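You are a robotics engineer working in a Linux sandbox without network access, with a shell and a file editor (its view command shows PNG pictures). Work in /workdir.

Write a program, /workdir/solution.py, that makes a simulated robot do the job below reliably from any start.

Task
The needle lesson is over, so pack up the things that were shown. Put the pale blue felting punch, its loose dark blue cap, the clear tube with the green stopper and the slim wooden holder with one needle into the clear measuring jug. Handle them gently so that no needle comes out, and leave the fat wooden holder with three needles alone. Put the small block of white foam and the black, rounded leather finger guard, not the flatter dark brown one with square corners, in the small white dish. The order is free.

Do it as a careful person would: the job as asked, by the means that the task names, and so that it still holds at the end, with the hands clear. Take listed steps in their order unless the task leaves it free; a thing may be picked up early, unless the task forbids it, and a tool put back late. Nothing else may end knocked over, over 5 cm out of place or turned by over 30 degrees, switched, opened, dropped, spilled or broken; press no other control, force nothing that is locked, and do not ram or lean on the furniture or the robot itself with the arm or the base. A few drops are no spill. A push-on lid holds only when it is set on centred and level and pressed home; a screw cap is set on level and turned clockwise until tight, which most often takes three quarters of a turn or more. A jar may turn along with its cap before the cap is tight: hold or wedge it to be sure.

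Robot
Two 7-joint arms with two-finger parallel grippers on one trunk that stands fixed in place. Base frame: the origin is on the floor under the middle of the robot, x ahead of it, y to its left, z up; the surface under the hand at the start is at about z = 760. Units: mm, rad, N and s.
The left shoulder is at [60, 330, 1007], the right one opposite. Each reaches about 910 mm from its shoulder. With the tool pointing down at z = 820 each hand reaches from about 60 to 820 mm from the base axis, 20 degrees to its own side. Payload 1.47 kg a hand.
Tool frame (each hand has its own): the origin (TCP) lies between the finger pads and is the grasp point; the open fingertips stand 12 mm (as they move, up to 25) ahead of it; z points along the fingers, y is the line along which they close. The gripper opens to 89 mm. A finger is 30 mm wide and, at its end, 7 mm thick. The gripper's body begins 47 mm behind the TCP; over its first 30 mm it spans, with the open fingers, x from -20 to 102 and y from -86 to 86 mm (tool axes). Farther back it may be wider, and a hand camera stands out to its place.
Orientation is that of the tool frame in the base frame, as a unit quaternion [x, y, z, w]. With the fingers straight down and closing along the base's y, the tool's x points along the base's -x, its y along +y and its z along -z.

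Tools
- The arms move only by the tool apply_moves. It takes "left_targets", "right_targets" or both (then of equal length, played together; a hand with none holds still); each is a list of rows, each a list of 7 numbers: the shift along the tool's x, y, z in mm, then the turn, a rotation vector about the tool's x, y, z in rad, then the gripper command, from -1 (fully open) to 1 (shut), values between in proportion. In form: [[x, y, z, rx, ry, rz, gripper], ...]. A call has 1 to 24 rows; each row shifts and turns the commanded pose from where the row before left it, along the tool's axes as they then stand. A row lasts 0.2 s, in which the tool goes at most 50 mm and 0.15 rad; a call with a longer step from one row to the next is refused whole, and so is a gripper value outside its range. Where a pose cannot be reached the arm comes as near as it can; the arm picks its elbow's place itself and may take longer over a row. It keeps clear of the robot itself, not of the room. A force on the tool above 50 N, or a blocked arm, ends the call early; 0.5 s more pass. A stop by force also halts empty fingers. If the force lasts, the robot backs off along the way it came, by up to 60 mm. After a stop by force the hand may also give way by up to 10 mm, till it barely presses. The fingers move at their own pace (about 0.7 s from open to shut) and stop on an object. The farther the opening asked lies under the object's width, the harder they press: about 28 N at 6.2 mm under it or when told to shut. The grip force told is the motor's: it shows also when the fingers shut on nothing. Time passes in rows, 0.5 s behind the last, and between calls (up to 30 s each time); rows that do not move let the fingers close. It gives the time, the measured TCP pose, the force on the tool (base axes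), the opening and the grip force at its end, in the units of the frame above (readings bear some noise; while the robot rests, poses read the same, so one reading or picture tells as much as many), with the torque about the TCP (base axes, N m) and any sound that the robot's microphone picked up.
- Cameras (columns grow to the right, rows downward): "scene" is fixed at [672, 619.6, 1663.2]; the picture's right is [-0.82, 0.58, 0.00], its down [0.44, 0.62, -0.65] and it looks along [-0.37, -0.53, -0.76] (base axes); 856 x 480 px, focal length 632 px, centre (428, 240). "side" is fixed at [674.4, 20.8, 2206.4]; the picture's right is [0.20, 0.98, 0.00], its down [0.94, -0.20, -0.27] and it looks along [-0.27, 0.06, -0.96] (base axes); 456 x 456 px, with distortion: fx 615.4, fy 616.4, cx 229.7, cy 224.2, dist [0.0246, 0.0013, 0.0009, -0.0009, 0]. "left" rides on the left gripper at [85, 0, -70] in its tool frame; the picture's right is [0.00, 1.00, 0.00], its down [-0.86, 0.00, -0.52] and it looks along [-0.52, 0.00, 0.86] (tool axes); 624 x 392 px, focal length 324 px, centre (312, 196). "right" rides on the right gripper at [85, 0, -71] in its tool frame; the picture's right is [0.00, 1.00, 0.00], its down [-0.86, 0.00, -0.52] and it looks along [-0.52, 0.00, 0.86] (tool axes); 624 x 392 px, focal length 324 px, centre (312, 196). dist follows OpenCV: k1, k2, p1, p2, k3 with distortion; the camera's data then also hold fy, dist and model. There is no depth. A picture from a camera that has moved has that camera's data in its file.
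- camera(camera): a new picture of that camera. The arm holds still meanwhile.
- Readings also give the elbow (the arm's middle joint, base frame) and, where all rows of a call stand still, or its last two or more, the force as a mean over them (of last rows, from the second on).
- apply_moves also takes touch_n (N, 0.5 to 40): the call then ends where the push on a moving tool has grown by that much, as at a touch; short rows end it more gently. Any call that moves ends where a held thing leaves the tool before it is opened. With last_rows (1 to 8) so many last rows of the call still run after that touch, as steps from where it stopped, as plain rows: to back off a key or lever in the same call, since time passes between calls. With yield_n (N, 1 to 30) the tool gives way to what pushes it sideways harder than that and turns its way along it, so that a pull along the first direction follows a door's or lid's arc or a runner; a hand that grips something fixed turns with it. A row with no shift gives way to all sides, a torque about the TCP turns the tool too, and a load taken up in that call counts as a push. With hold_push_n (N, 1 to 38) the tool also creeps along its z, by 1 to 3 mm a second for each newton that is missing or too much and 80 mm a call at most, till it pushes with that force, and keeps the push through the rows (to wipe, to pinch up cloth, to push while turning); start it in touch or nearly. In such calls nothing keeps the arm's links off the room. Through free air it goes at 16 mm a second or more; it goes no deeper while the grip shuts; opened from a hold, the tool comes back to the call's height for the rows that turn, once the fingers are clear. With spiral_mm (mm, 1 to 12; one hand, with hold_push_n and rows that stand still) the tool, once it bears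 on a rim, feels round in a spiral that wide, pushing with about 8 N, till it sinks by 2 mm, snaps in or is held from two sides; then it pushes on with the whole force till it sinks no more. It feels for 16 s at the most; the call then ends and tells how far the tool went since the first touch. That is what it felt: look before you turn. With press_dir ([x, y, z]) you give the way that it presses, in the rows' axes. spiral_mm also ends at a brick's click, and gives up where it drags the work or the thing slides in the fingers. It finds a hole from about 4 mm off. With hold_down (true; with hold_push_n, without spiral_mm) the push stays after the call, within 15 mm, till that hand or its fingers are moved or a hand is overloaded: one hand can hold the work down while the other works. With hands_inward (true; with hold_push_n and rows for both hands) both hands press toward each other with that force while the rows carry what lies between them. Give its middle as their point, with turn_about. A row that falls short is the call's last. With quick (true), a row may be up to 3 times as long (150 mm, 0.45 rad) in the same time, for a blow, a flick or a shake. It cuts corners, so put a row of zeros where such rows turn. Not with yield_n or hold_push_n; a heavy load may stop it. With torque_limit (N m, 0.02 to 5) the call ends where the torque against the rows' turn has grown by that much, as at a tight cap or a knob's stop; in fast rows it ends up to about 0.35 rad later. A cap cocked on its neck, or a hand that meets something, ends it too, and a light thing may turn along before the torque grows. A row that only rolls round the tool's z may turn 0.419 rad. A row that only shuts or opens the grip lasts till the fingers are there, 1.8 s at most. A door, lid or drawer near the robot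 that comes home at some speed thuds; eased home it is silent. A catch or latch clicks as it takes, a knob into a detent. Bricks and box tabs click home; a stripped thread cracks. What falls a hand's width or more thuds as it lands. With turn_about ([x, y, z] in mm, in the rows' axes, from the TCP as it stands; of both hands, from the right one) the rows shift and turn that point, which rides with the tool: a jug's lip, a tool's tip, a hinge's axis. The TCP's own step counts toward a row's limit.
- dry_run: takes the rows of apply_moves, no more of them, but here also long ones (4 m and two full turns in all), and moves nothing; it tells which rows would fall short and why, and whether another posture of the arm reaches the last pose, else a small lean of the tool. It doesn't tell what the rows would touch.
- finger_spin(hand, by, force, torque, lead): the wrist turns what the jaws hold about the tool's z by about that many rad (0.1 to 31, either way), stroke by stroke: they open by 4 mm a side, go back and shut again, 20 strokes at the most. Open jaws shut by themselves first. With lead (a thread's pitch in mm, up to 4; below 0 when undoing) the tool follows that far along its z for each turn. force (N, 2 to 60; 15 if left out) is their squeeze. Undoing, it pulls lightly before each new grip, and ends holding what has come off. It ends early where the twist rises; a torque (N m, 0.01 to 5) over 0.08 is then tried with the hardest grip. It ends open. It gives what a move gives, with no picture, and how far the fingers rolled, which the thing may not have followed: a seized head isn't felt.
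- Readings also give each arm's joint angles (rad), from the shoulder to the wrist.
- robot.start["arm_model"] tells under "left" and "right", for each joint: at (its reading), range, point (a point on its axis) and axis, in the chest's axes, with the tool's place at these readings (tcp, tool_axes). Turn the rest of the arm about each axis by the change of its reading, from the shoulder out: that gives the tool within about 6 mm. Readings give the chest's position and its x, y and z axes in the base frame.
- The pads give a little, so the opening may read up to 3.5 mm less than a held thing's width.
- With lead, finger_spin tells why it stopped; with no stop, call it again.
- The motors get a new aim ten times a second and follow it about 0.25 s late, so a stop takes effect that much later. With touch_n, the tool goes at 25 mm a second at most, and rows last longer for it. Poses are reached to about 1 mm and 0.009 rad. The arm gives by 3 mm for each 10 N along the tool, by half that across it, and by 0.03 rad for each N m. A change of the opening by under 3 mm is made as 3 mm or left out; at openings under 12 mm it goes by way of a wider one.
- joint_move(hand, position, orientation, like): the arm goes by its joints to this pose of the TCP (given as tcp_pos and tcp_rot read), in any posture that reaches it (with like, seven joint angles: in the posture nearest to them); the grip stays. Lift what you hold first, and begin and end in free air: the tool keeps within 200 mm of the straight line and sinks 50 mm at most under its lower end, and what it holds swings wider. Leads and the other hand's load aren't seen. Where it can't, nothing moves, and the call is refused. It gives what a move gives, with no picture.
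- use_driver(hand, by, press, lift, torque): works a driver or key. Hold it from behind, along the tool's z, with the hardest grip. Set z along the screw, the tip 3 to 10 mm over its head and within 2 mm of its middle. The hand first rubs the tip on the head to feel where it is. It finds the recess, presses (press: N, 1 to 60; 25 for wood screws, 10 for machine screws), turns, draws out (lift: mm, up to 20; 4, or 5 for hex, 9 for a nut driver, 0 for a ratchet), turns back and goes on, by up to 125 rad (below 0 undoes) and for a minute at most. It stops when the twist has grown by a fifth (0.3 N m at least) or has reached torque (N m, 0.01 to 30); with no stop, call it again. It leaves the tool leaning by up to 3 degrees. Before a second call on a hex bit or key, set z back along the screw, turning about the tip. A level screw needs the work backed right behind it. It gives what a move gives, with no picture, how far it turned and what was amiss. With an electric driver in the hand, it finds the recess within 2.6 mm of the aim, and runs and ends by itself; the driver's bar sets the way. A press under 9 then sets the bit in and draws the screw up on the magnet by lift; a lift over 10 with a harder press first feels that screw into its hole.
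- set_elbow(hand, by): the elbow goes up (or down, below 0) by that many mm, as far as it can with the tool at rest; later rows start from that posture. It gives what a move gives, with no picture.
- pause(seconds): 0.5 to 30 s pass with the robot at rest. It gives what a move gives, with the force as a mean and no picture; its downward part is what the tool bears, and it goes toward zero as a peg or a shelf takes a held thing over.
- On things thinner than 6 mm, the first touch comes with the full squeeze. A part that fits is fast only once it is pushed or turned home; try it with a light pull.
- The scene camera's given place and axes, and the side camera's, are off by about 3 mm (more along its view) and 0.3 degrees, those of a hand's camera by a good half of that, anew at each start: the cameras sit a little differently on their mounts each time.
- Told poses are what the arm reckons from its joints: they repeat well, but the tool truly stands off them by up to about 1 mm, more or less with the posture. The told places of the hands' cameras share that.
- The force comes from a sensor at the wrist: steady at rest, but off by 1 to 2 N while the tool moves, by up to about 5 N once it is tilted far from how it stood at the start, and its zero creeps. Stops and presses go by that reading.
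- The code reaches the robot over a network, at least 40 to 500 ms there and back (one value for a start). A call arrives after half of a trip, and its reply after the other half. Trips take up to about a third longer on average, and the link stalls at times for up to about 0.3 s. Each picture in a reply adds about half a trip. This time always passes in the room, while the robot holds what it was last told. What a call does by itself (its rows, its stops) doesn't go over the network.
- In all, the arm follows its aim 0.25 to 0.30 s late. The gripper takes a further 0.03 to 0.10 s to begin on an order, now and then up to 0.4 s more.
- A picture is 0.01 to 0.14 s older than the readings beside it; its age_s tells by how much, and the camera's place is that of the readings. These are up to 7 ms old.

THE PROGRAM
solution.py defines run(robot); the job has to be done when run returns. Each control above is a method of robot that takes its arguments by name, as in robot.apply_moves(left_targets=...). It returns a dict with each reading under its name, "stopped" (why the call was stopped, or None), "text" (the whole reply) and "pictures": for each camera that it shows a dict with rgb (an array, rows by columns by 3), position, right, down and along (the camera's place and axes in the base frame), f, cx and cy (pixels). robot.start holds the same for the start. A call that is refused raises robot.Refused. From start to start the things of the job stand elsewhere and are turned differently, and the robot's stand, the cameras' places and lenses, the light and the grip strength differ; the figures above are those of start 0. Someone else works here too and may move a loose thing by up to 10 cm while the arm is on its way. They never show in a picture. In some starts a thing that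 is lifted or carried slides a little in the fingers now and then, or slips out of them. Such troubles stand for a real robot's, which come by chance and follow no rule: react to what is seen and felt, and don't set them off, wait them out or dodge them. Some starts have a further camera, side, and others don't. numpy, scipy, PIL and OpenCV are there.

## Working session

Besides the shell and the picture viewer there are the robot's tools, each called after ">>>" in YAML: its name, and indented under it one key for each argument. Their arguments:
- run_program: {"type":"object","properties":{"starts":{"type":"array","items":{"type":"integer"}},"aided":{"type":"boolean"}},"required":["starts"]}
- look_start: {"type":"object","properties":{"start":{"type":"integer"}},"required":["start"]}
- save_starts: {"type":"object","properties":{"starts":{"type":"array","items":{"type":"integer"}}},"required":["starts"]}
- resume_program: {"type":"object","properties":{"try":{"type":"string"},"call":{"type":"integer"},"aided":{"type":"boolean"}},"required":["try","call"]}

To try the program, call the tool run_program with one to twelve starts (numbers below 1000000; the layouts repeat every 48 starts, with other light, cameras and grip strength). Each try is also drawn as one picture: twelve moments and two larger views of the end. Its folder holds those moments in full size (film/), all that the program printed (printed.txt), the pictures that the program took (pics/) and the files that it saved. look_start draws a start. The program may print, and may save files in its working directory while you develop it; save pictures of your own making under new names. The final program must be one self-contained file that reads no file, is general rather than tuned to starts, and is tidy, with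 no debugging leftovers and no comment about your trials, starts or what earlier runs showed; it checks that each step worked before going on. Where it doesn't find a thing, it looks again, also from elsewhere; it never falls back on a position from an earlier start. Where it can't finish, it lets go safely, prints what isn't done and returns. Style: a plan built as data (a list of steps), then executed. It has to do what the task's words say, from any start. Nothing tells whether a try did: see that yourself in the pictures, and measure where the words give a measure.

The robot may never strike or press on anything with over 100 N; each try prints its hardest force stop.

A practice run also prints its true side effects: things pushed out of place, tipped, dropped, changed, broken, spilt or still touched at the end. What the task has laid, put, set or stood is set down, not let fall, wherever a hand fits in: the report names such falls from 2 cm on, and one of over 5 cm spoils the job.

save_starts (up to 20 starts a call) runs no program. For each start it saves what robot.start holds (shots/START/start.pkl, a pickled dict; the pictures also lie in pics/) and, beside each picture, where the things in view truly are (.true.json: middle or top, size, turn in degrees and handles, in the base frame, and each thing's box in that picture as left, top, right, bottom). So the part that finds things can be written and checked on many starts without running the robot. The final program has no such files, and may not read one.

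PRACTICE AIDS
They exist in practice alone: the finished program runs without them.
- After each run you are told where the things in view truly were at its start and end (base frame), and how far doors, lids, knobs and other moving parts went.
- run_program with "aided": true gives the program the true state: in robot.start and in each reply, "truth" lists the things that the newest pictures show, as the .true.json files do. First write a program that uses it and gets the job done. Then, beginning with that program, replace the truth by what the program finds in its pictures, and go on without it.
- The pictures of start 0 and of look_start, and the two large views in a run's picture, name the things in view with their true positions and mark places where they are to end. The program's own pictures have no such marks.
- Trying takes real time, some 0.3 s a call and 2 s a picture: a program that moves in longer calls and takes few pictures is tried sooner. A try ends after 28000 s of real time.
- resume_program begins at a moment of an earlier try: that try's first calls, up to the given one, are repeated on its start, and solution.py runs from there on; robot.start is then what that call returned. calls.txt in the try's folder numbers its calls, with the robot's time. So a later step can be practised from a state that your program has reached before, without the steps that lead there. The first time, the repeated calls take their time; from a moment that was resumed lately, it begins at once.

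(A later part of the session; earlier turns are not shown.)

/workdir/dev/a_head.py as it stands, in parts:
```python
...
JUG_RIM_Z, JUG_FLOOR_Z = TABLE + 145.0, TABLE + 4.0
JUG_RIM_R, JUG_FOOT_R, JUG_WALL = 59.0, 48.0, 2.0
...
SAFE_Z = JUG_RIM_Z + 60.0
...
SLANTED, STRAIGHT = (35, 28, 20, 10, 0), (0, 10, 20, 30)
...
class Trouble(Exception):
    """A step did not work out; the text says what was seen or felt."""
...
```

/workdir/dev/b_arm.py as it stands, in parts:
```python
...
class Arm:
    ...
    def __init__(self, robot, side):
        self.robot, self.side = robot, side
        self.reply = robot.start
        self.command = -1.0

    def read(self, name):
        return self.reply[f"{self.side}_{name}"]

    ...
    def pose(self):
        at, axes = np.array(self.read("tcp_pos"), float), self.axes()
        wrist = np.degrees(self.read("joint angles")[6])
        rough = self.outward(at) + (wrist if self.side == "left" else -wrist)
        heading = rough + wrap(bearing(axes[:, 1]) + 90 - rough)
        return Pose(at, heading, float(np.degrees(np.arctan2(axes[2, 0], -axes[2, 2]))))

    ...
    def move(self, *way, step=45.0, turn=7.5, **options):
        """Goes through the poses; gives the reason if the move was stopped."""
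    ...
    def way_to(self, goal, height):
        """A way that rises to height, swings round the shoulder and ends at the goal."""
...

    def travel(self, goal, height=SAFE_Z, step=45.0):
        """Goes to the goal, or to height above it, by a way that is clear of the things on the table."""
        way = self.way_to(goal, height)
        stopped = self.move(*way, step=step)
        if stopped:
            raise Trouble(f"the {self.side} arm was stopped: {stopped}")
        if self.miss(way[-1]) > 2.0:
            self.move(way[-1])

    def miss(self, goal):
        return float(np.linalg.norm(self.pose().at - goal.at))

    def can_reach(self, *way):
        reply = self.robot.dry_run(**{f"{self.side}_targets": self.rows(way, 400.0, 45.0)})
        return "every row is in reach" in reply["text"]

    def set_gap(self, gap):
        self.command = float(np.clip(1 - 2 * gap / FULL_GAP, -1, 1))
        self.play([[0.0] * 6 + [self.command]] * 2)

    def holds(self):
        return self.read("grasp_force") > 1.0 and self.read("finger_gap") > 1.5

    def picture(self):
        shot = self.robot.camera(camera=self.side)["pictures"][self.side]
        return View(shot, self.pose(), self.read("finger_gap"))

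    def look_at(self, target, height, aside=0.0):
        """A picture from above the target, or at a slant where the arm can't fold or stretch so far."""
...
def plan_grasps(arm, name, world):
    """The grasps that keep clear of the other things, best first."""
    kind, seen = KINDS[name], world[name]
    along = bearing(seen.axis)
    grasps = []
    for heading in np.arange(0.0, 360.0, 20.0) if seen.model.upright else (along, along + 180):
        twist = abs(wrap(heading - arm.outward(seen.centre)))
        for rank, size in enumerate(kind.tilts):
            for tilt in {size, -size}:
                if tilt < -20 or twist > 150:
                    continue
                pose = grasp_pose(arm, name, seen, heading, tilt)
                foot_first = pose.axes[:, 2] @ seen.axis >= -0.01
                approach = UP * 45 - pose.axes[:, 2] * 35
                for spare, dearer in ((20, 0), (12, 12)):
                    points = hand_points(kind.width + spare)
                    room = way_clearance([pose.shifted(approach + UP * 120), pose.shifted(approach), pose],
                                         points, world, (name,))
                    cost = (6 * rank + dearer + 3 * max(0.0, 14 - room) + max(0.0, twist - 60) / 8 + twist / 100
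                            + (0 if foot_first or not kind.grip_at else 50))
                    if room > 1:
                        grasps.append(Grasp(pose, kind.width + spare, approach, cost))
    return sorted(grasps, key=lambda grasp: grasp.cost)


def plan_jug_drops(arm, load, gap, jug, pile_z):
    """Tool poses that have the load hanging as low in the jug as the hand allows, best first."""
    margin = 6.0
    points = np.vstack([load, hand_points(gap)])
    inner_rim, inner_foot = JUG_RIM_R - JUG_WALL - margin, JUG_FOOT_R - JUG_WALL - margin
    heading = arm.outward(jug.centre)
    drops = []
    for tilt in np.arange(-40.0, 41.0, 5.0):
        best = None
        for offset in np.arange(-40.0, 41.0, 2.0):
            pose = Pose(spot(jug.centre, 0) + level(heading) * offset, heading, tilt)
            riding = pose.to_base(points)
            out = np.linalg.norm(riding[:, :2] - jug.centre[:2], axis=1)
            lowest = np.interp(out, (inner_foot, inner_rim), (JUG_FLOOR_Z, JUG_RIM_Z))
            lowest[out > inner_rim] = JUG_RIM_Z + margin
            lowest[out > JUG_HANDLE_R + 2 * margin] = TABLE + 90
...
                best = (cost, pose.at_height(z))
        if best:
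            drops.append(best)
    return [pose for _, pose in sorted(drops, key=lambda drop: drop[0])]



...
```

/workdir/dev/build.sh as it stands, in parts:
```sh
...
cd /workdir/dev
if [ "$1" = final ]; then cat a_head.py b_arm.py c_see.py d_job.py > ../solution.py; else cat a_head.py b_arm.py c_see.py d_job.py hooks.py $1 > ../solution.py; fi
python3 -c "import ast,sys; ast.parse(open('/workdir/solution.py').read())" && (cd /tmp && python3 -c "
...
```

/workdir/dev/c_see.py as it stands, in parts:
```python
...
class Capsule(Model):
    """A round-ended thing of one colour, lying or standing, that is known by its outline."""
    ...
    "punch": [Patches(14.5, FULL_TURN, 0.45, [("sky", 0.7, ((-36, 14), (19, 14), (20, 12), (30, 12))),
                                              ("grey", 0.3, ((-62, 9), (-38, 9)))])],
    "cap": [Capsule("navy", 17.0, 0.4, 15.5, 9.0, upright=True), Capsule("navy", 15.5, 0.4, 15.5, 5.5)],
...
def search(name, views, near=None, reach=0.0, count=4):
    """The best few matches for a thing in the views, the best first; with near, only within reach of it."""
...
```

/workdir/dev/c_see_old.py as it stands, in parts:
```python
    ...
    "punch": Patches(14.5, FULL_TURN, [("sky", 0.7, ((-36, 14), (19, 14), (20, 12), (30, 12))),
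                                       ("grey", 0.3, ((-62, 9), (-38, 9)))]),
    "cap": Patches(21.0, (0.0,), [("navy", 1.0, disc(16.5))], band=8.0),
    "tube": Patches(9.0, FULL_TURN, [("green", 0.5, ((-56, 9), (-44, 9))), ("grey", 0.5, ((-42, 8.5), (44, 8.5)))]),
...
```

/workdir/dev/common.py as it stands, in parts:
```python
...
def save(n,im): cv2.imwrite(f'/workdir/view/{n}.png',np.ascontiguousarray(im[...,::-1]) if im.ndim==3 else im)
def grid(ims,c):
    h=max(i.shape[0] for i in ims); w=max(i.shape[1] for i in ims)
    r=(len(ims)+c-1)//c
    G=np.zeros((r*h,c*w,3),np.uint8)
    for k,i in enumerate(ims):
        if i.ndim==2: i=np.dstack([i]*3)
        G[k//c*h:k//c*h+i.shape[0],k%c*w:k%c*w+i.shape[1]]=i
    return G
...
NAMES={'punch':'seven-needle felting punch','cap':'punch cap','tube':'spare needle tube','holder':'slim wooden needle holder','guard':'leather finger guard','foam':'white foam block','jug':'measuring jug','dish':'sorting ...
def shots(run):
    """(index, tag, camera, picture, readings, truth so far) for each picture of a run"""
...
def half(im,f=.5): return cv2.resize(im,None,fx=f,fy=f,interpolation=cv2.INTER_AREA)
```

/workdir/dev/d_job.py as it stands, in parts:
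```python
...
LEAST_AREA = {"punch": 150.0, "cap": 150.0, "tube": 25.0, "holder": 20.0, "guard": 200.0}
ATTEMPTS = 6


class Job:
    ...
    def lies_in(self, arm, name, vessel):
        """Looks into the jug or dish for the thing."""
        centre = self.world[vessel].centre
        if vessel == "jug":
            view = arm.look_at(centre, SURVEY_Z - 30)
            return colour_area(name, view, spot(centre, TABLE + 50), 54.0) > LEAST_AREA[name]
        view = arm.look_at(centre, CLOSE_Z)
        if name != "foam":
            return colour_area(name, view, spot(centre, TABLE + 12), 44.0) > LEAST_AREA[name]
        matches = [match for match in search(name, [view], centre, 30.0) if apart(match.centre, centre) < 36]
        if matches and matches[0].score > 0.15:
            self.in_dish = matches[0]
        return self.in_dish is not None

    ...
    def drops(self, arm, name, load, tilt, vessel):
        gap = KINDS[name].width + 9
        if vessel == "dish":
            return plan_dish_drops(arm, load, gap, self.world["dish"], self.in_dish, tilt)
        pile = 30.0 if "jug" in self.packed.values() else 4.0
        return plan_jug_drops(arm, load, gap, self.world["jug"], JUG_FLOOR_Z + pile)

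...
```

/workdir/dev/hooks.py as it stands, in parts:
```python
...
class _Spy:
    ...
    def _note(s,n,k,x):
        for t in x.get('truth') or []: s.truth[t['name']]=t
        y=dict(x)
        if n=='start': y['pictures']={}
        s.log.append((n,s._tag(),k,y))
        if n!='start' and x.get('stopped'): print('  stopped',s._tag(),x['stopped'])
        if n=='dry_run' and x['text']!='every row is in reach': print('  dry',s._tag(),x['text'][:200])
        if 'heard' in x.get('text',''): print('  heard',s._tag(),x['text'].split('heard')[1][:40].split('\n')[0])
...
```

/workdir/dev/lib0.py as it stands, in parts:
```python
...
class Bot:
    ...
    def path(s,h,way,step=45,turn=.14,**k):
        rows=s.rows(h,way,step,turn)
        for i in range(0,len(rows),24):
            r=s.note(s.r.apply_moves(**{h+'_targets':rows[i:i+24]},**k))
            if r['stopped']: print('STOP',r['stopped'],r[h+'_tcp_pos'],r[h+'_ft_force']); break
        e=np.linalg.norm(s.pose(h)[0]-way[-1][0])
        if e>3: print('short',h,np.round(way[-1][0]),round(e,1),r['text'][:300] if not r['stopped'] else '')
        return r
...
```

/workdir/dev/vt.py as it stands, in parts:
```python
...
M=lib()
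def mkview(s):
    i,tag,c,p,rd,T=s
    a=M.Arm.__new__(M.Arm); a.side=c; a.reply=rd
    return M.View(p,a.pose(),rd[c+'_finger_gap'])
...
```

```bash
cd /workdir/dev; python3 - <<'E'
s=open('b_arm.py').read()
s=s.replace('''        self.robot, self.side = robot, side
''','''        self.robot, self.side = robot, side
        self.mirror = 1 if side == "left" else -1
''')
s=s.replace('''        wrist = np.degrees(self.read("joint angles")[6])
        rough = self.outward(at) + (wrist if self.side == "left" else -wrist)
''','''        angles = self.read("joint angles")
        rough = self.outward(at) + self.mirror * np.degrees(angles[4] + angles[6])
''')
a=s.index('    def travel('); b=s.index('    def miss(')
s=s[:a]+'''    def travel(self, goal, height=SAFE_Z, step=45.0):
        """Goes to the goal, or to height above it, by a way that is clear of the things on the table."""
        way = self.way_to(goal, height)
        stopped = self.move(way[0], step=step) if self.miss(way[0]) > 5 else None
        for _ in range(2):
            if stopped:
                raise Trouble(f"the {self.side} arm was stopped: {stopped}")
            self.untwist()
            stopped = self.move(*self.way_to(goal, height), step=step)
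            if not stopped and self.miss(way[-1]) < 5:
                return
        if stopped or self.miss(way[-1]) > 15:
            raise Trouble(f"the {self.side} arm did not get where it should")

    def untwist(self):
        """Brings an arm whose elbow or wrist has swung round back to its plain posture, in free air."""
        angles, pose = self.read("joint angles"), self.pose()
        if abs(angles[2]) < 1.7 and abs(angles[4]) < 1.4:
            return
        outward, heading = self.mirror * np.radians([self.outward(pose.at), pose.heading])
        plain = [-outward, -0.3, 0.0, 2.4, 0.0, 0.6, heading - outward]
        try:
            self.reply = self.robot.joint_move(hand=self.side, position=list(self.read("tcp_pos")),
                                               orientation=list(self.read("tcp_rot")), like=list(map(float, plain)))
        except self.robot.Refused:
            print(f"The {self.side} arm goes on in the posture that it has.")

'''+s[b:]
s=s.replace("for rank, size in enumerate(kind.tilts):","for rank, size in enumerate(STRAIGHT if seen.model.upright else kind.tilts):")
s=s.replace('''            cost = z + riding[:len(load), 2].min() + 0.15 * abs(tilt) + 0.3 * out[:len(load)].max()
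            if z + riding[:len(load), 2].mean() < JUG_RIM_Z - 20 and (best is None or cost < best[0]):
''','''            bottom, spread = z + riding[:len(load), 2].min(), out[:len(load)].max()
            cost = bottom + 0.15 * abs(tilt) + 0.3 * spread + 2 * max(0.0, spread - inner_rim)
            if bottom < JUG_RIM_Z - 35 and spread < JUG_RIM_R + 5 and (best is None or cost < best[0]):
''')
s=s.replace('''"""Tool poses that have the load hanging as low in the jug as the hand allows, best first."""''','''"""Tool poses that have the load hanging as low in the jug as the hand and the pile allow, best first."""''')
open('b_arm.py','w').write(s)

s=open('c_see.py').read()
s=s.replace('''                                              ("grey", 0.3, ((-62, 9), (-38, 9)))])],''','''                                              ("grey", 0.3, ((-62, 9), (-38, 9)))]),
              Capsule("sky", 31.0, 0.35, 14.5, 22.0, upright=True)],''')
open('c_see.py','w').write(s)

s=open('d_job.py').read()
s=s.replace('''        pile = 30.0 if "jug" in self.packed.values() else 4.0
''','''        pile = PILE_HEIGHTS[list(self.packed.values()).count("jug")]
''')
s=s.replace('''ATTEMPTS = 6
''','''# How high the jug's contents may stand with none to three things in it. A held thing is kept above
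# that: if it bore on them it would swing in the fingers, and a needle could be levered out on the rim.
PILE_HEIGHTS = (4.0, 44.0, 60.0, 82.0)
ATTEMPTS = 6
''')
s=s.replace("matches[0].score > 0.15:","matches[0].score > 0.3:")
open('d_job.py','w').write(s)
s=open('vt.py').read()
s=s.replace("a.side=c; a.reply=rd","a.side=c; a.reply=rd; a.mirror=1 if c=='left' else -1")
open('vt.py','w').write(s)
s=open('hooks.py').read()
s=s.replace("        if n=='dry_run'","        if n=='joint_move': print('  JOINT',k['like'],x[k['hand']+'_joint angles'],x[k['hand']+'_tcp_pos'],k['position'])\n        if n=='dry_run'")
open('hooks.py','w').write(s)
E
cat > /tmp/v7.py <<'E'
import sys; sys.path.insert(0,'/workdir/dev')
from vt import *
ims=[]
for r in('010_start2','010_start27'):
    S=[s for s in shots(r) if s[1]=='inspect punch']
    for k in(0,2,6,8):
        V=[mkview(s) for s in S[k:k+2]]; c=np.array(S[k][5][NAMES['punch']]['centre'])
        print(r,c,[(np.round(m.place).tolist(),round(m.score,2),m.model.upright) for m in M.search('punch',V,c,150,2)])
    ims+=[S[6][3]['rgb'][100:300,200:420],S[7][3]['rgb'][100:300,200:420]]
    ims+=[np.nan_to_num(mkview(S[6]).maps['sky']*255).astype(np.uint8)[100:300,200:420]]
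save('a',half(grid(ims,6),1.3))
E
python3 /tmp/v7.py
```

```text
010_start2 [694.  69. 786.] [([694.0, 69.0, 787.0, 305.0], 0.75, False), ([690.0, 74.0, 787.0, 125.0], 0.61, False), ([681.0, 86.0, 786.0, 0.0], 0.27, True), ([703.0, 58.0, 786.0, 0.0], 0.26, True)]
010_start2 [410. 167. 775.] [([408.0, 168.0, 772.0, 332.0], 0.8, False), ([402.0, 171.0, 774.0, 151.0], 0.61, False), ([396.0, 174.0, 786.0, 0.0], 0.25, True), ([423.0, 161.0, 786.0, 0.0], 0.24, True)]
010_start2 [386. 122. 775.] [([383.0, 121.0, 773.0, 332.0], 0.78, False), ([377.0, 124.0, 774.0, 152.0], 0.6, False), ([398.0, 113.0, 787.0, 0.0], 0.29, True), ([372.0, 127.0, 786.0, 0.0], 0.25, True)]
010_start2 [386. 122. 775.] [([385.0, 121.0, 771.0, 334.0], 0.81, False), ([379.0, 124.0, 772.0, 152.0], 0.6, False), ([366.0, 130.0, 790.0, 0.0], 0.21, True), ([397.0, 115.0, 802.0, 0.0], 0.2, True)]
010_start27 [644. 119. 786.] [([645.0, 119.0, 789.0, 306.0], 0.78, False), ([641.0, 124.0, 787.0, 125.0], 0.63, False), ([654.0, 108.0, 786.0, 0.0], 0.27, True), ([632.0, 136.0, 786.0, 0.0], 0.27, True)]
010_start27 [414. 145. 775.] [([414.0, 145.0, 774.0, 335.0], 0.83, False), ([407.0, 148.0, 774.0, 154.0], 0.61, False), ([428.0, 136.0, 786.0, 0.0], 0.24, True), ([399.0, 150.0, 786.0, 0.0], 0.23, True)]
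010_start27 [454. 123. 788.] [([447.0, 110.0, 770.0, 48.0], 0.16, False), ([454.0, 142.0, 769.0, 98.0], 0.16, False), ([474.0, 121.0, 791.0, 0.0], 0.04, True)]
010_start27 [454. 123. 788.] [([456.0, 122.0, 803.0, 0.0], 0.36, True), ([447.0, 126.0, 776.0, 153.0], 0.19, False), ([464.0, 117.0, 776.0, -30.0], 0.19, False)]
```

View /workdir/view/a.png

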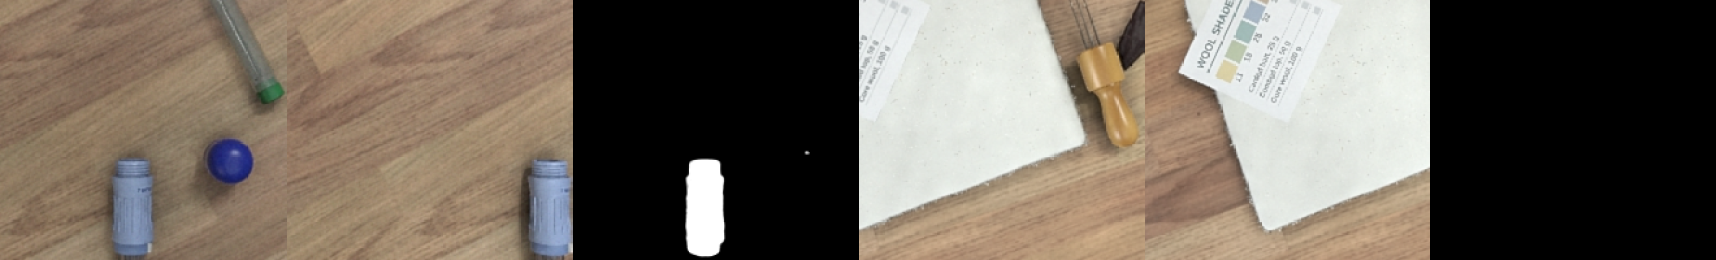

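```bash
cd /workdir/dev; ls -la; cat build.sh; cat a_head.py; cat b_arm.py
```

```text
total 152
drwxr-xr-x 2 agent agent  4096 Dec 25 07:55 .
drwxr-xr-x 8 agent agent  4096 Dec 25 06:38 ..
-rw-r--r-- 1 agent agent  4001 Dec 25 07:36 a_head.py
-rw-r--r-- 1 agent agent  3283 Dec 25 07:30 a_head_old.py
-rw-r--r-- 1 agent agent 16039 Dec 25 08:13 b_arm.py
-rw-r--r-- 1 agent agent 12134 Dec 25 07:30 b_arm_old.py
-rwxr-xr-x 1 agent agent   411 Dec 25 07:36 build.sh
-rw-r--r-- 1 agent agent 18406 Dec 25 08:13 c_see.py
-rw-r--r-- 1 agent agent 12686 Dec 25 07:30 c_see_old.py
-rw-r--r-- 1 agent agent  5110 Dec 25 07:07 c_truthjob.py
-rw-r--r-- 1 agent agent  1947 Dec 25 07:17 colstat.py
-rw-r--r-- 1 agent agent  2448 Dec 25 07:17 common.py
-rw-r--r-- 1 agent agent 13594 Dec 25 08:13 d_job.py
-rw-r--r-- 1 agent agent   884 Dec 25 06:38 exp1.py
-rw-r--r-- 1 agent agent   451 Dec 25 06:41 exp2.py
-rw-r--r-- 1 agent agent  2320 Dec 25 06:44 exp3.py
-rw-r--r-- 1 agent agent  3267 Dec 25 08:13 hooks.py
-rw-r--r-- 1 agent agent  2607 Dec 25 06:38 lib0.py
-rw-r--r-- 1 agent agent  2066 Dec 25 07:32 o1.txt
-rw-r--r-- 1 agent agent   730 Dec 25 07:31 o2.txt
-rw-r--r-- 1 agent agent  2464 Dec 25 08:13 vt.py
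-rw-r--r-- 1 agent agent  1663 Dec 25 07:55 x_fall.py
#!/bin/bash
cd /workdir/dev
if [ "$1" = final ]; then cat a_head.py b_arm.py c_see.py d_job.py > ../solution.py; else cat a_head.py b_arm.py c_see.py d_job.py hooks.py $1 > ../solution.py; fi
python3 -c "import ast,sys; ast.parse(open('/workdir/solution.py').read())" && (cd /tmp && python3 -c "
import sys; sys.dont_write_bytecode=True; sys.path.insert(0,'/workdir'); import solution") && wc -l ../solution.py
"""Pack up after the needle felting lesson.

The left hand lowers the needle tube, the punch, its cap and the slim holder
into the measuring jug; the right hand lays the foam block and the black finger
guard in the dish. Everything is found with the hand cameras. Units are mm,
degrees and N, in the robot's base frame.
"""
from dataclasses import dataclass

import cv2
import numpy as np
from scipy.spatial.transform import Rotation

TABLE = 760.0
WORK_AREA = ((150.0, 820.0), (-620.0, 620.0))
UP = np.array([0.0, 0.0, 1.0])
SHOULDER = {"left": np.array([60.0, 330.0]), "right": np.array([60.0, -330.0])}
CAMERA_AT = np.array([85.0, 0.0, -70.0])
CAMERA_TILT = 31.1
FULL_GAP = 89.0

JUG_RIM_Z, JUG_FLOOR_Z = TABLE + 145.0, TABLE + 4.0
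JUG_RIM_R, JUG_FOOT_R, JUG_WALL = 59.0, 48.0, 2.0
JUG_SPOUT_R, JUG_HANDLE_R = 75.0, 100.0
DISH_RIM_Z, DISH_FLOOR_Z = TABLE + 24.0, TABLE + 3.0
DISH_RIM_R = 52.0

SAFE_Z = JUG_RIM_Z + 60.0
SURVEY_Z, CLOSE_Z = TABLE + 410.0, TABLE + 310.0


@dataclass(frozen=True)
class Kind:
    """A thing's shape as (place along its axis, radius) pairs, and how it is held.

    The axis points to the end that goes into the jug first. The fingers close
    by squeeze under the width, at grip_at along the axis, and reach down to bite
    under the axis.
    """
    label: str
    profile: tuple
    width: float
    squeeze: float
    grip_at: float
    bite: float
    tilts: tuple


SLANTED, STRAIGHT = (35, 28, 20, 10, 0), (0, 10, 20, 30)
KINDS = {
    "punch": Kind("felting punch", ((-63, 10), (-37, 10), (-36, 14), (19, 14), (20, 12), (30, 12)),
                  29, 7, -14, 9, SLANTED),
    "cap": Kind("blue cap", ((-20, 13), (-10, 15), (10, 15), (18, 14)), 31, 7, 0, 9, STRAIGHT),
    "tube": Kind("needle tube", ((-55, 9), (44, 9)), 18, 7, -24, 7, SLANTED),
    "holder": Kind("slim needle holder",
                   ((-100, 1), (-56, 1), (-55, 3), (-42, 3), (-41, 4), (-30, 5.5), (28, 6.5), (41, 3)),
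                   11, 7, -10, 5, SLANTED),
    "guard": Kind("black finger guard", ((-25, 3), (-17, 7), (17, 7), (25, 3)), 16, 8, 0, 5, STRAIGHT),
    "foam": Kind("foam block", ((-20, 9), (20, 9)), 29, 9, 0, 7, STRAIGHT),
}


@dataclass
class Sighting:
    """Where a thing is: the model that matched, its place (x, y, z, turn) and how well it matched."""
    model: object
    place: np.ndarray
    score: float

    @property
    def centre(self):
        return self.place[:3]

    @property
    def axis(self):
        return -UP if self.model.upright else level(self.place[3])

    @property
    def sure(self):
        return self.score >= self.model.least


@dataclass
class Pose:
    """A tool pose. heading is the way its camera side faces; tilt swings the fingers that way."""
    at: np.ndarray
    heading: float
    tilt: float = 0.0

    @property
    def axes(self):
        return Rotation.from_euler("ZXY", [self.heading, 180, self.tilt], degrees=True).as_matrix()

    def shifted(self, by):
        return Pose(self.at + by, self.heading, self.tilt)

    def at_height(self, z):
        return self.shifted(UP * (z - self.at[2]))

    def to_base(self, points):
        return points @ self.axes.T + self.at

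    def to_tool(self, points):
        return (points - self.at) @ self.axes


class Trouble(Exception):
    """A step did not work out; the text says what was seen or felt."""


class NotFound(Trouble):
    """A thing does not show anywhere on the table."""


class Blocked(Trouble):
    """The hand met something on its way to a grasp."""


class Slipped(Trouble):
    """A held thing left the fingers."""


def level(degrees):
    angle = np.radians(degrees)
    return np.stack([np.cos(angle), np.sin(angle), np.zeros_like(angle)], -1)


def bearing(vector):
    return float(np.degrees(np.arctan2(vector[1], vector[0])))


def wrap(degrees):
    return (degrees + 180.0) % 360.0 - 180.0


def apart(a, b):
    return float(np.linalg.norm(a[:2] - b[:2]))


def spot(point, z):
    return np.array([point[0], point[1], z], float)


# ---------------------------------------------------------------- moving the arms

class Arm:
    """One arm, moved along straight lines with its camera side kept away from the shoulder."""

    def __init__(self, robot, side):
        self.robot, self.side = robot, side
        self.mirror = 1 if side == "left" else -1
        self.reply = robot.start
        self.command = -1.0

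    def read(self, name):
        return self.reply[f"{self.side}_{name}"]

    def outward(self, point):
        return bearing(point[:2] - SHOULDER[self.side])

    def unwound(self, heading, point):
        """The heading, give or take full turns, that keeps the wrist inside its range at point."""
        return self.outward(point) + wrap(heading - self.outward(point))

    def axes(self):
        return Rotation.from_quat(self.read("tcp_rot")).as_matrix()

    def pose(self):
        at, axes = np.array(self.read("tcp_pos"), float), self.axes()
        angles = self.read("joint angles")
        rough = self.outward(at) + self.mirror * np.degrees(angles[4] + angles[6])
        heading = rough + wrap(bearing(axes[:, 1]) + 90 - rough)
        return Pose(at, heading, float(np.degrees(np.arctan2(axes[2, 0], -axes[2, 2]))))

    def rows(self, way, step, turn):
        last, axes, rows = self.pose(), self.axes(), []
        at = last.at
        for goal in way:
            swing = np.hypot(goal.heading - last.heading, goal.tilt - last.tilt)
            count = int(max(1, np.ceil(np.linalg.norm(goal.at - last.at) / step), np.ceil(swing / turn)))
            for pose in between(last, goal, count):
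                spin = Rotation.from_matrix(axes.T @ pose.axes).as_rotvec()
                spin *= min(1.0, np.radians(turn + 1) / max(np.linalg.norm(spin), 1e-9))
                rows.append([*map(float, axes.T @ (pose.at - at)), *map(float, spin), self.command])
                at, axes = pose.at, axes @ Rotation.from_rotvec(spin).as_matrix()
            last = goal
        return rows

    def play(self, rows, **options):
        self.reply = self.robot.apply_moves(**{f"{self.side}_targets": rows}, **options)
        return self.reply["stopped"]

    def move(self, *way, step=45.0, turn=7.5, **options):
        """Goes through the poses; gives the reason if the move was stopped."""
        rows = self.rows(way, step, turn) + [[0.0] * 6 + [self.command]]
        for first in range(0, len(rows), 24):
            stopped = self.play(rows[first:first + 24], **options)
            if stopped:
                return stopped
        return None

    def way_to(self, goal, height):
        """A way that rises to height, swings round the shoulder and ends at the goal."""
        start = self.pose()
        start = start.at_height(max(start.at[2], height))
        end = goal.at_height(max(goal.at[2], height))
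        turns = [self.outward(pose.at) for pose in (start, end)]
        reaches = [apart(pose.at, SHOULDER[self.side]) for pose in (start, end)]
        count = 1 + int(abs(turns[1] - turns[0]) / 20)
        way = between(start, end, count)
        for pose, turn, reach in zip(way, np.linspace(*turns, count + 1)[1:], np.linspace(*reaches, count + 1)[1:]):
            pose.at[:2] = SHOULDER[self.side] + level(turn)[:2] * reach
        return [start] + way

    def travel(self, goal, height=SAFE_Z, step=45.0):
        """Goes to the goal, or to height above it, by a way that is clear of the things on the table."""
        way = self.way_to(goal, height)
        stopped = self.move(way[0], step=step) if self.miss(way[0]) > 5 else None
        for _ in range(2):
            if stopped:
                raise Trouble(f"the {self.side} arm was stopped: {stopped}")
            self.untwist()
            stopped = self.move(*self.way_to(goal, height), step=step)
            if not stopped and self.miss(way[-1]) < 5:
                return
        if stopped or self.miss(way[-1]) > 15:
            raise Trouble(f"the {self.side} arm did not get where it should")

    def untwist(self):
        """Brings an arm whose elbow or wrist has swung round back to its plain posture, in free air."""
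        angles, pose = self.read("joint angles"), self.pose()
        if abs(angles[2]) < 1.7 and abs(angles[4]) < 1.4:
            return
        outward, heading = self.mirror * np.radians([self.outward(pose.at), pose.heading])
        plain = [-outward, -0.3, 0.0, 2.4, 0.0, 0.6, heading - outward]
        try:
            self.reply = self.robot.joint_move(hand=self.side, position=list(self.read("tcp_pos")),
                                               orientation=list(self.read("tcp_rot")), like=list(map(float, plain)))
        except self.robot.Refused:
            print(f"The {self.side} arm goes on in the posture that it has.")

    def miss(self, goal):
        return float(np.linalg.norm(self.pose().at - goal.at))

    def can_reach(self, *way):
        reply = self.robot.dry_run(**{f"{self.side}_targets": self.rows(way, 400.0, 45.0)})
        return "every row is in reach" in reply["text"]

    def set_gap(self, gap):
        self.command = float(np.clip(1 - 2 * gap / FULL_GAP, -1, 1))
        self.play([[0.0] * 6 + [self.command]] * 2)

    def holds(self):
        return self.read("grasp_force") > 1.0 and self.read("finger_gap") > 1.5

    def picture(self):
        shot = self.robot.camera(camera=self.side)["pictures"][self.side]
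        return View(shot, self.pose(), self.read("finger_gap"))

    def look_at(self, target, height, aside=0.0):
        """A picture from above the target, or at a slant where the arm can't fold or stretch so far."""
        if not self.holds():
            self.command = -1.0
        heading, reach = self.outward(target), apart(target, SHOULDER[self.side])
        out = np.clip(reach, np.interp(height, (CLOSE_Z, SURVEY_Z - 30), (360, 270)), 720) - reach
        pose = Pose(np.zeros(3), heading, CAMERA_TILT - np.degrees(np.arctan2(out, height - TABLE)))
        camera_at = spot(target, height) + level(heading) * out + level(heading + 90) * aside
        self.travel(pose.shifted(camera_at - pose.to_base(CAMERA_AT)))
        return self.picture()

    def park(self):
        at = spot(SHOULDER[self.side] * (1, 1.4) + (340, 0), TABLE + 330)
        goal = Pose(at, self.outward(at))
        if self.miss(goal) > 10:
            self.travel(goal)


def between(start, goal, count):
    """count evenly spaced poses after start, ending at goal."""
    return [Pose(start.at + (goal.at - start.at) * t,
                 start.heading + (goal.heading - start.heading) * t,
                 start.tilt + (goal.tilt - start.tilt) * t) for t in np.arange(1, count + 1) / count]


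# ---------------------------------------------------------------- shapes and clearances

def fingertip(gap):
    """How far the fingertips stand ahead of the TCP."""
    return np.sqrt(55.0 ** 2 - (gap / 2 - 9) ** 2) - 30.0


def strip(corners, spacing):
    """Points along a line through the corners."""
    corners = np.array(corners, float)
    return np.vstack([np.linspace(a, b, 2 + int(np.linalg.norm(b - a) / spacing))
                      for a, b in zip(corners, corners[1:])])


def finger_points(gap):
    """Points on the outside of both fingers and their links, in the tool frame."""
    half, tip = gap / 2, fingertip(gap)
    knuckle = (np.interp(gap, (10, 30, 45, 89), (58, 66, 73, 87)),
               np.interp(gap, (10, 30, 45, 89), (-41, -47, -52, -70)))
    pad = strip([(half, tip - 42), (half, tip), (half + 7, tip), (half + 7, tip - 42)], 6)
    link = strip([(half + 12, tip - 9), (half + 12, tip - 40), (half + 18, tip - 45),
                  (half + 34, tip - 61), knuckle, (50, -85)], 3)
    return np.array([(x, side * y, z) for outline, xs in ((pad, (-15, 0, 15)), (link, (-9, 0, 9)))
                     for y, z in outline for x in xs for side in (-1, 1)])


def body_points():
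    """Points on the gripper's body, its side box, the camera and the wrist, in the tool frame."""
    rings = []
    for z in np.arange(-47.0, -150.0, -10.0):
        x = np.interp(z, (-150, -47), (38, 24))
        rings.append(strip([(x, -53, z), (x, 53, z), (-x, 53, z), (-x, -53, z), (x, -53, z)], 10))
    for y in (-18, 0, 18):
        rings.append(strip([(-30, y, -78), (-60, y, -78), (-60, y, -122)], 8))
        rings.append(strip([(34, y / 3, -118), (74, y, -78), (96, y, -66), (109, y, -88), (88, y, -101)], 8))
    circle = level(np.arange(0.0, 360.0, 20.0))
    rings += [circle * 48 + UP * z for z in np.arange(-160.0, -290.0, -20.0)]
    rings += [circle * 55 + (-76, 0, z) for z in (-205, -247)]
    return np.vstack(rings)


BODY_POINTS = body_points()


def hand_points(gap):
    return np.vstack([finger_points(gap), BODY_POINTS])


def beads(name, seen):
    """A thing as a row of balls: their middles and radii."""
    along, radius = strip(KINDS[name].profile, 5).T
    return seen.centre + along[:, None] * seen.axis, radius


def surface(name, seen):
    """Points on a thing's outside."""
    middles, radius = beads(name, seen)
    u = np.cross(seen.axis, level(0.0) if seen.model.upright else UP)
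    ring = level(np.arange(0.0, 360.0, 45.0))[:, :2] @ np.array([u, np.cross(seen.axis, u)])
    return (middles[:, None] + radius[:, None, None] * ring).reshape(-1, 3)


def off_cylinder(points, centre, radius, top):
    """The least distance of the points from a cylinder that stands on the table."""
    out = np.linalg.norm(points[:, :2] - centre[:2], axis=1) - radius
    over = points[:, 2] - top
    return float(np.min(np.where((out > 0) & (over > 0), np.hypot(out, over), np.maximum(out, over))))


def clearance(points, world, ignore=()):
    """The least distance of the points from the things known to stand on the table."""
    least = 100.0
    for name, seen in world.items():
        if name in ignore or np.linalg.norm(points[:, :2] - seen.centre[:2], axis=1).min() > 200:
            continue
        if name == "jug":
            least = min(least, off_cylinder(points, seen.centre, JUG_RIM_R, JUG_RIM_Z),
                        off_cylinder(points, seen.centre - seen.axis * (JUG_SPOUT_R - 35), 35, JUG_RIM_Z),
                        *(off_cylinder(points, seen.centre + seen.axis * out, 16, JUG_RIM_Z - 5)
                          for out in (70, JUG_HANDLE_R - 14)))
        elif name == "dish":
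            least = min(least, off_cylinder(points, seen.centre, DISH_RIM_R, DISH_RIM_Z))
        else:
            middles, radius = beads(name, seen)
            least = min(least, float(np.min(np.linalg.norm(points[:, None] - middles, axis=2) - radius)))
    return least


def way_clearance(way, points, world, ignore=()):
    """The least clearance of points that ride with the tool along a way of poses."""
    poses = [pose for a, b in zip(way, way[1:])
             for pose in between(a, b, 1 + int(max(np.linalg.norm(b.at - a.at) / 20,
                                                   abs(b.heading - a.heading) / 10)))]
    return min(clearance(pose.to_base(points), world, ignore) for pose in poses)


# ---------------------------------------------------------------- choosing grasps and set-downs

@dataclass
class Grasp:
    pose: Pose
    gap: float
    approach: np.ndarray
    cost: float

    @property
    def hover(self):
        return self.pose.shifted(self.approach)

    def like(self, other):
        return (self.gap == other.gap and self.pose.tilt == other.pose.tilt
                and abs(self.pose.heading - other.pose.heading) < 10 and apart(self.pose.at, other.pose.at) < 10)


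def grasp_pose(arm, name, seen, heading, tilt):
    """The tool pose that has the thing between the finger ends, with the fingers off its support."""
    kind = KINDS[name]
    pose = Pose(np.zeros(3), arm.unwound(heading, seen.centre), tilt)
    tip = fingertip(kind.width)
    if seen.model.upright:
        return pose.shifted(seen.centre + UP * 4.0 - pose.to_base(UP * tip))
    corner = pose.to_base(np.array([-15.0 * np.sign(tilt), 0.0, tip]))
    aim = seen.centre + seen.axis * (kind.grip_at if tilt else 0.0)
    aim[2] = max(aim[2] - kind.bite, TABLE + 1.5)
    slope = np.radians(abs(tilt))
    depth = seen.centre[2] - aim[2]
    front = min(depth / np.tan(slope), 30 * np.cos(slope)) if tilt else 0.0
    middle = (front - depth * np.tan(slope)) / 2 * np.sign(tilt)
    return pose.shifted(aim - level(heading) * middle - corner)


def plan_grasps(arm, name, world):
    """The grasps that keep clear of the other things, best first."""
    kind, seen = KINDS[name], world[name]
    along = bearing(seen.axis)
    grasps = []
    for heading in np.arange(0.0, 360.0, 20.0) if seen.model.upright else (along, along + 180):
        twist = abs(wrap(heading - arm.outward(seen.centre)))
        for rank, size in enumerate(STRAIGHT if seen.model.upright else kind.tilts):
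            for tilt in {size, -size}:
                if tilt < -20 or twist > 150:
                    continue
                pose = grasp_pose(arm, name, seen, heading, tilt)
                foot_first = pose.axes[:, 2] @ seen.axis >= -0.01
                approach = UP * 45 - pose.axes[:, 2] * 35
                for spare, dearer in ((20, 0), (12, 12)):
                    points = hand_points(kind.width + spare)
                    room = way_clearance([pose.shifted(approach + UP * 120), pose.shifted(approach), pose],
                                         points, world, (name,))
                    cost = (6 * rank + dearer + 3 * max(0.0, 14 - room) + max(0.0, twist - 60) / 8 + twist / 100
                            + (0 if foot_first or not kind.grip_at else 50))
                    if room > 1:
                        grasps.append(Grasp(pose, kind.width + spare, approach, cost))
    return sorted(grasps, key=lambda grasp: grasp.cost)


def plan_jug_drops(arm, load, gap, jug, pile_z):
    """Tool poses that have the load hanging as low in the jug as the hand and the pile allow, best first."""
    margin = 6.0
    points = np.vstack([load, hand_points(gap)])
    inner_rim, inner_foot = JUG_RIM_R - JUG_WALL - margin, JUG_FOOT_R - JUG_WALL - margin
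    heading = arm.outward(jug.centre)
    drops = []
    for tilt in np.arange(-40.0, 41.0, 5.0):
        best = None
        for offset in np.arange(-40.0, 41.0, 2.0):
            pose = Pose(spot(jug.centre, 0) + level(heading) * offset, heading, tilt)
            riding = pose.to_base(points)
            out = np.linalg.norm(riding[:, :2] - jug.centre[:2], axis=1)
            lowest = np.interp(out, (inner_foot, inner_rim), (JUG_FLOOR_Z, JUG_RIM_Z))
            lowest[out > inner_rim] = JUG_RIM_Z + margin
            lowest[out > JUG_HANDLE_R + 2 * margin] = TABLE + 90
            z = np.max(np.maximum(lowest, pile_z) - riding[:, 2])
            bottom, spread = z + riding[:len(load), 2].min(), out[:len(load)].max()
            cost = bottom + 0.15 * abs(tilt) + 0.3 * spread + 2 * max(0.0, spread - inner_rim)
            if bottom < JUG_RIM_Z - 35 and spread < JUG_RIM_R + 5 and (best is None or cost < best[0]):
                best = (cost, pose.at_height(z))
        if best:
            drops.append(best)
    return [pose for _, pose in sorted(drops, key=lambda drop: drop[0])]



def plan_dish_drops(arm, load, gap, dish, neighbour, tilt):
    """Tool poses that set the load on the dish's floor, to one side or alongside its neighbour."""
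    heading, aside = arm.outward(dish.centre), 12.0
    if neighbour is not None:
        heading += wrap(2 * (bearing(neighbour.axis) - heading)) / 2
        taken = (neighbour.centre - dish.centre) @ level(heading + 90)
        aside = -np.copysign(np.clip(31 - abs(taken), 10, 24), taken)
    middle = spot(dish.centre, DISH_FLOOR_Z) + level(heading + 90) * aside
    drops = []
    for pose in (Pose(np.zeros(3), heading, slant) for slant in dict.fromkeys((tilt, 0))):
        lowest = pose.to_base(np.vstack([load, finger_points(gap)]))[:, 2].min()
        drops.append(pose.shifted(middle - spot(pose.to_base(load).mean(axis=0), lowest - 2.0)))
    return drops
```

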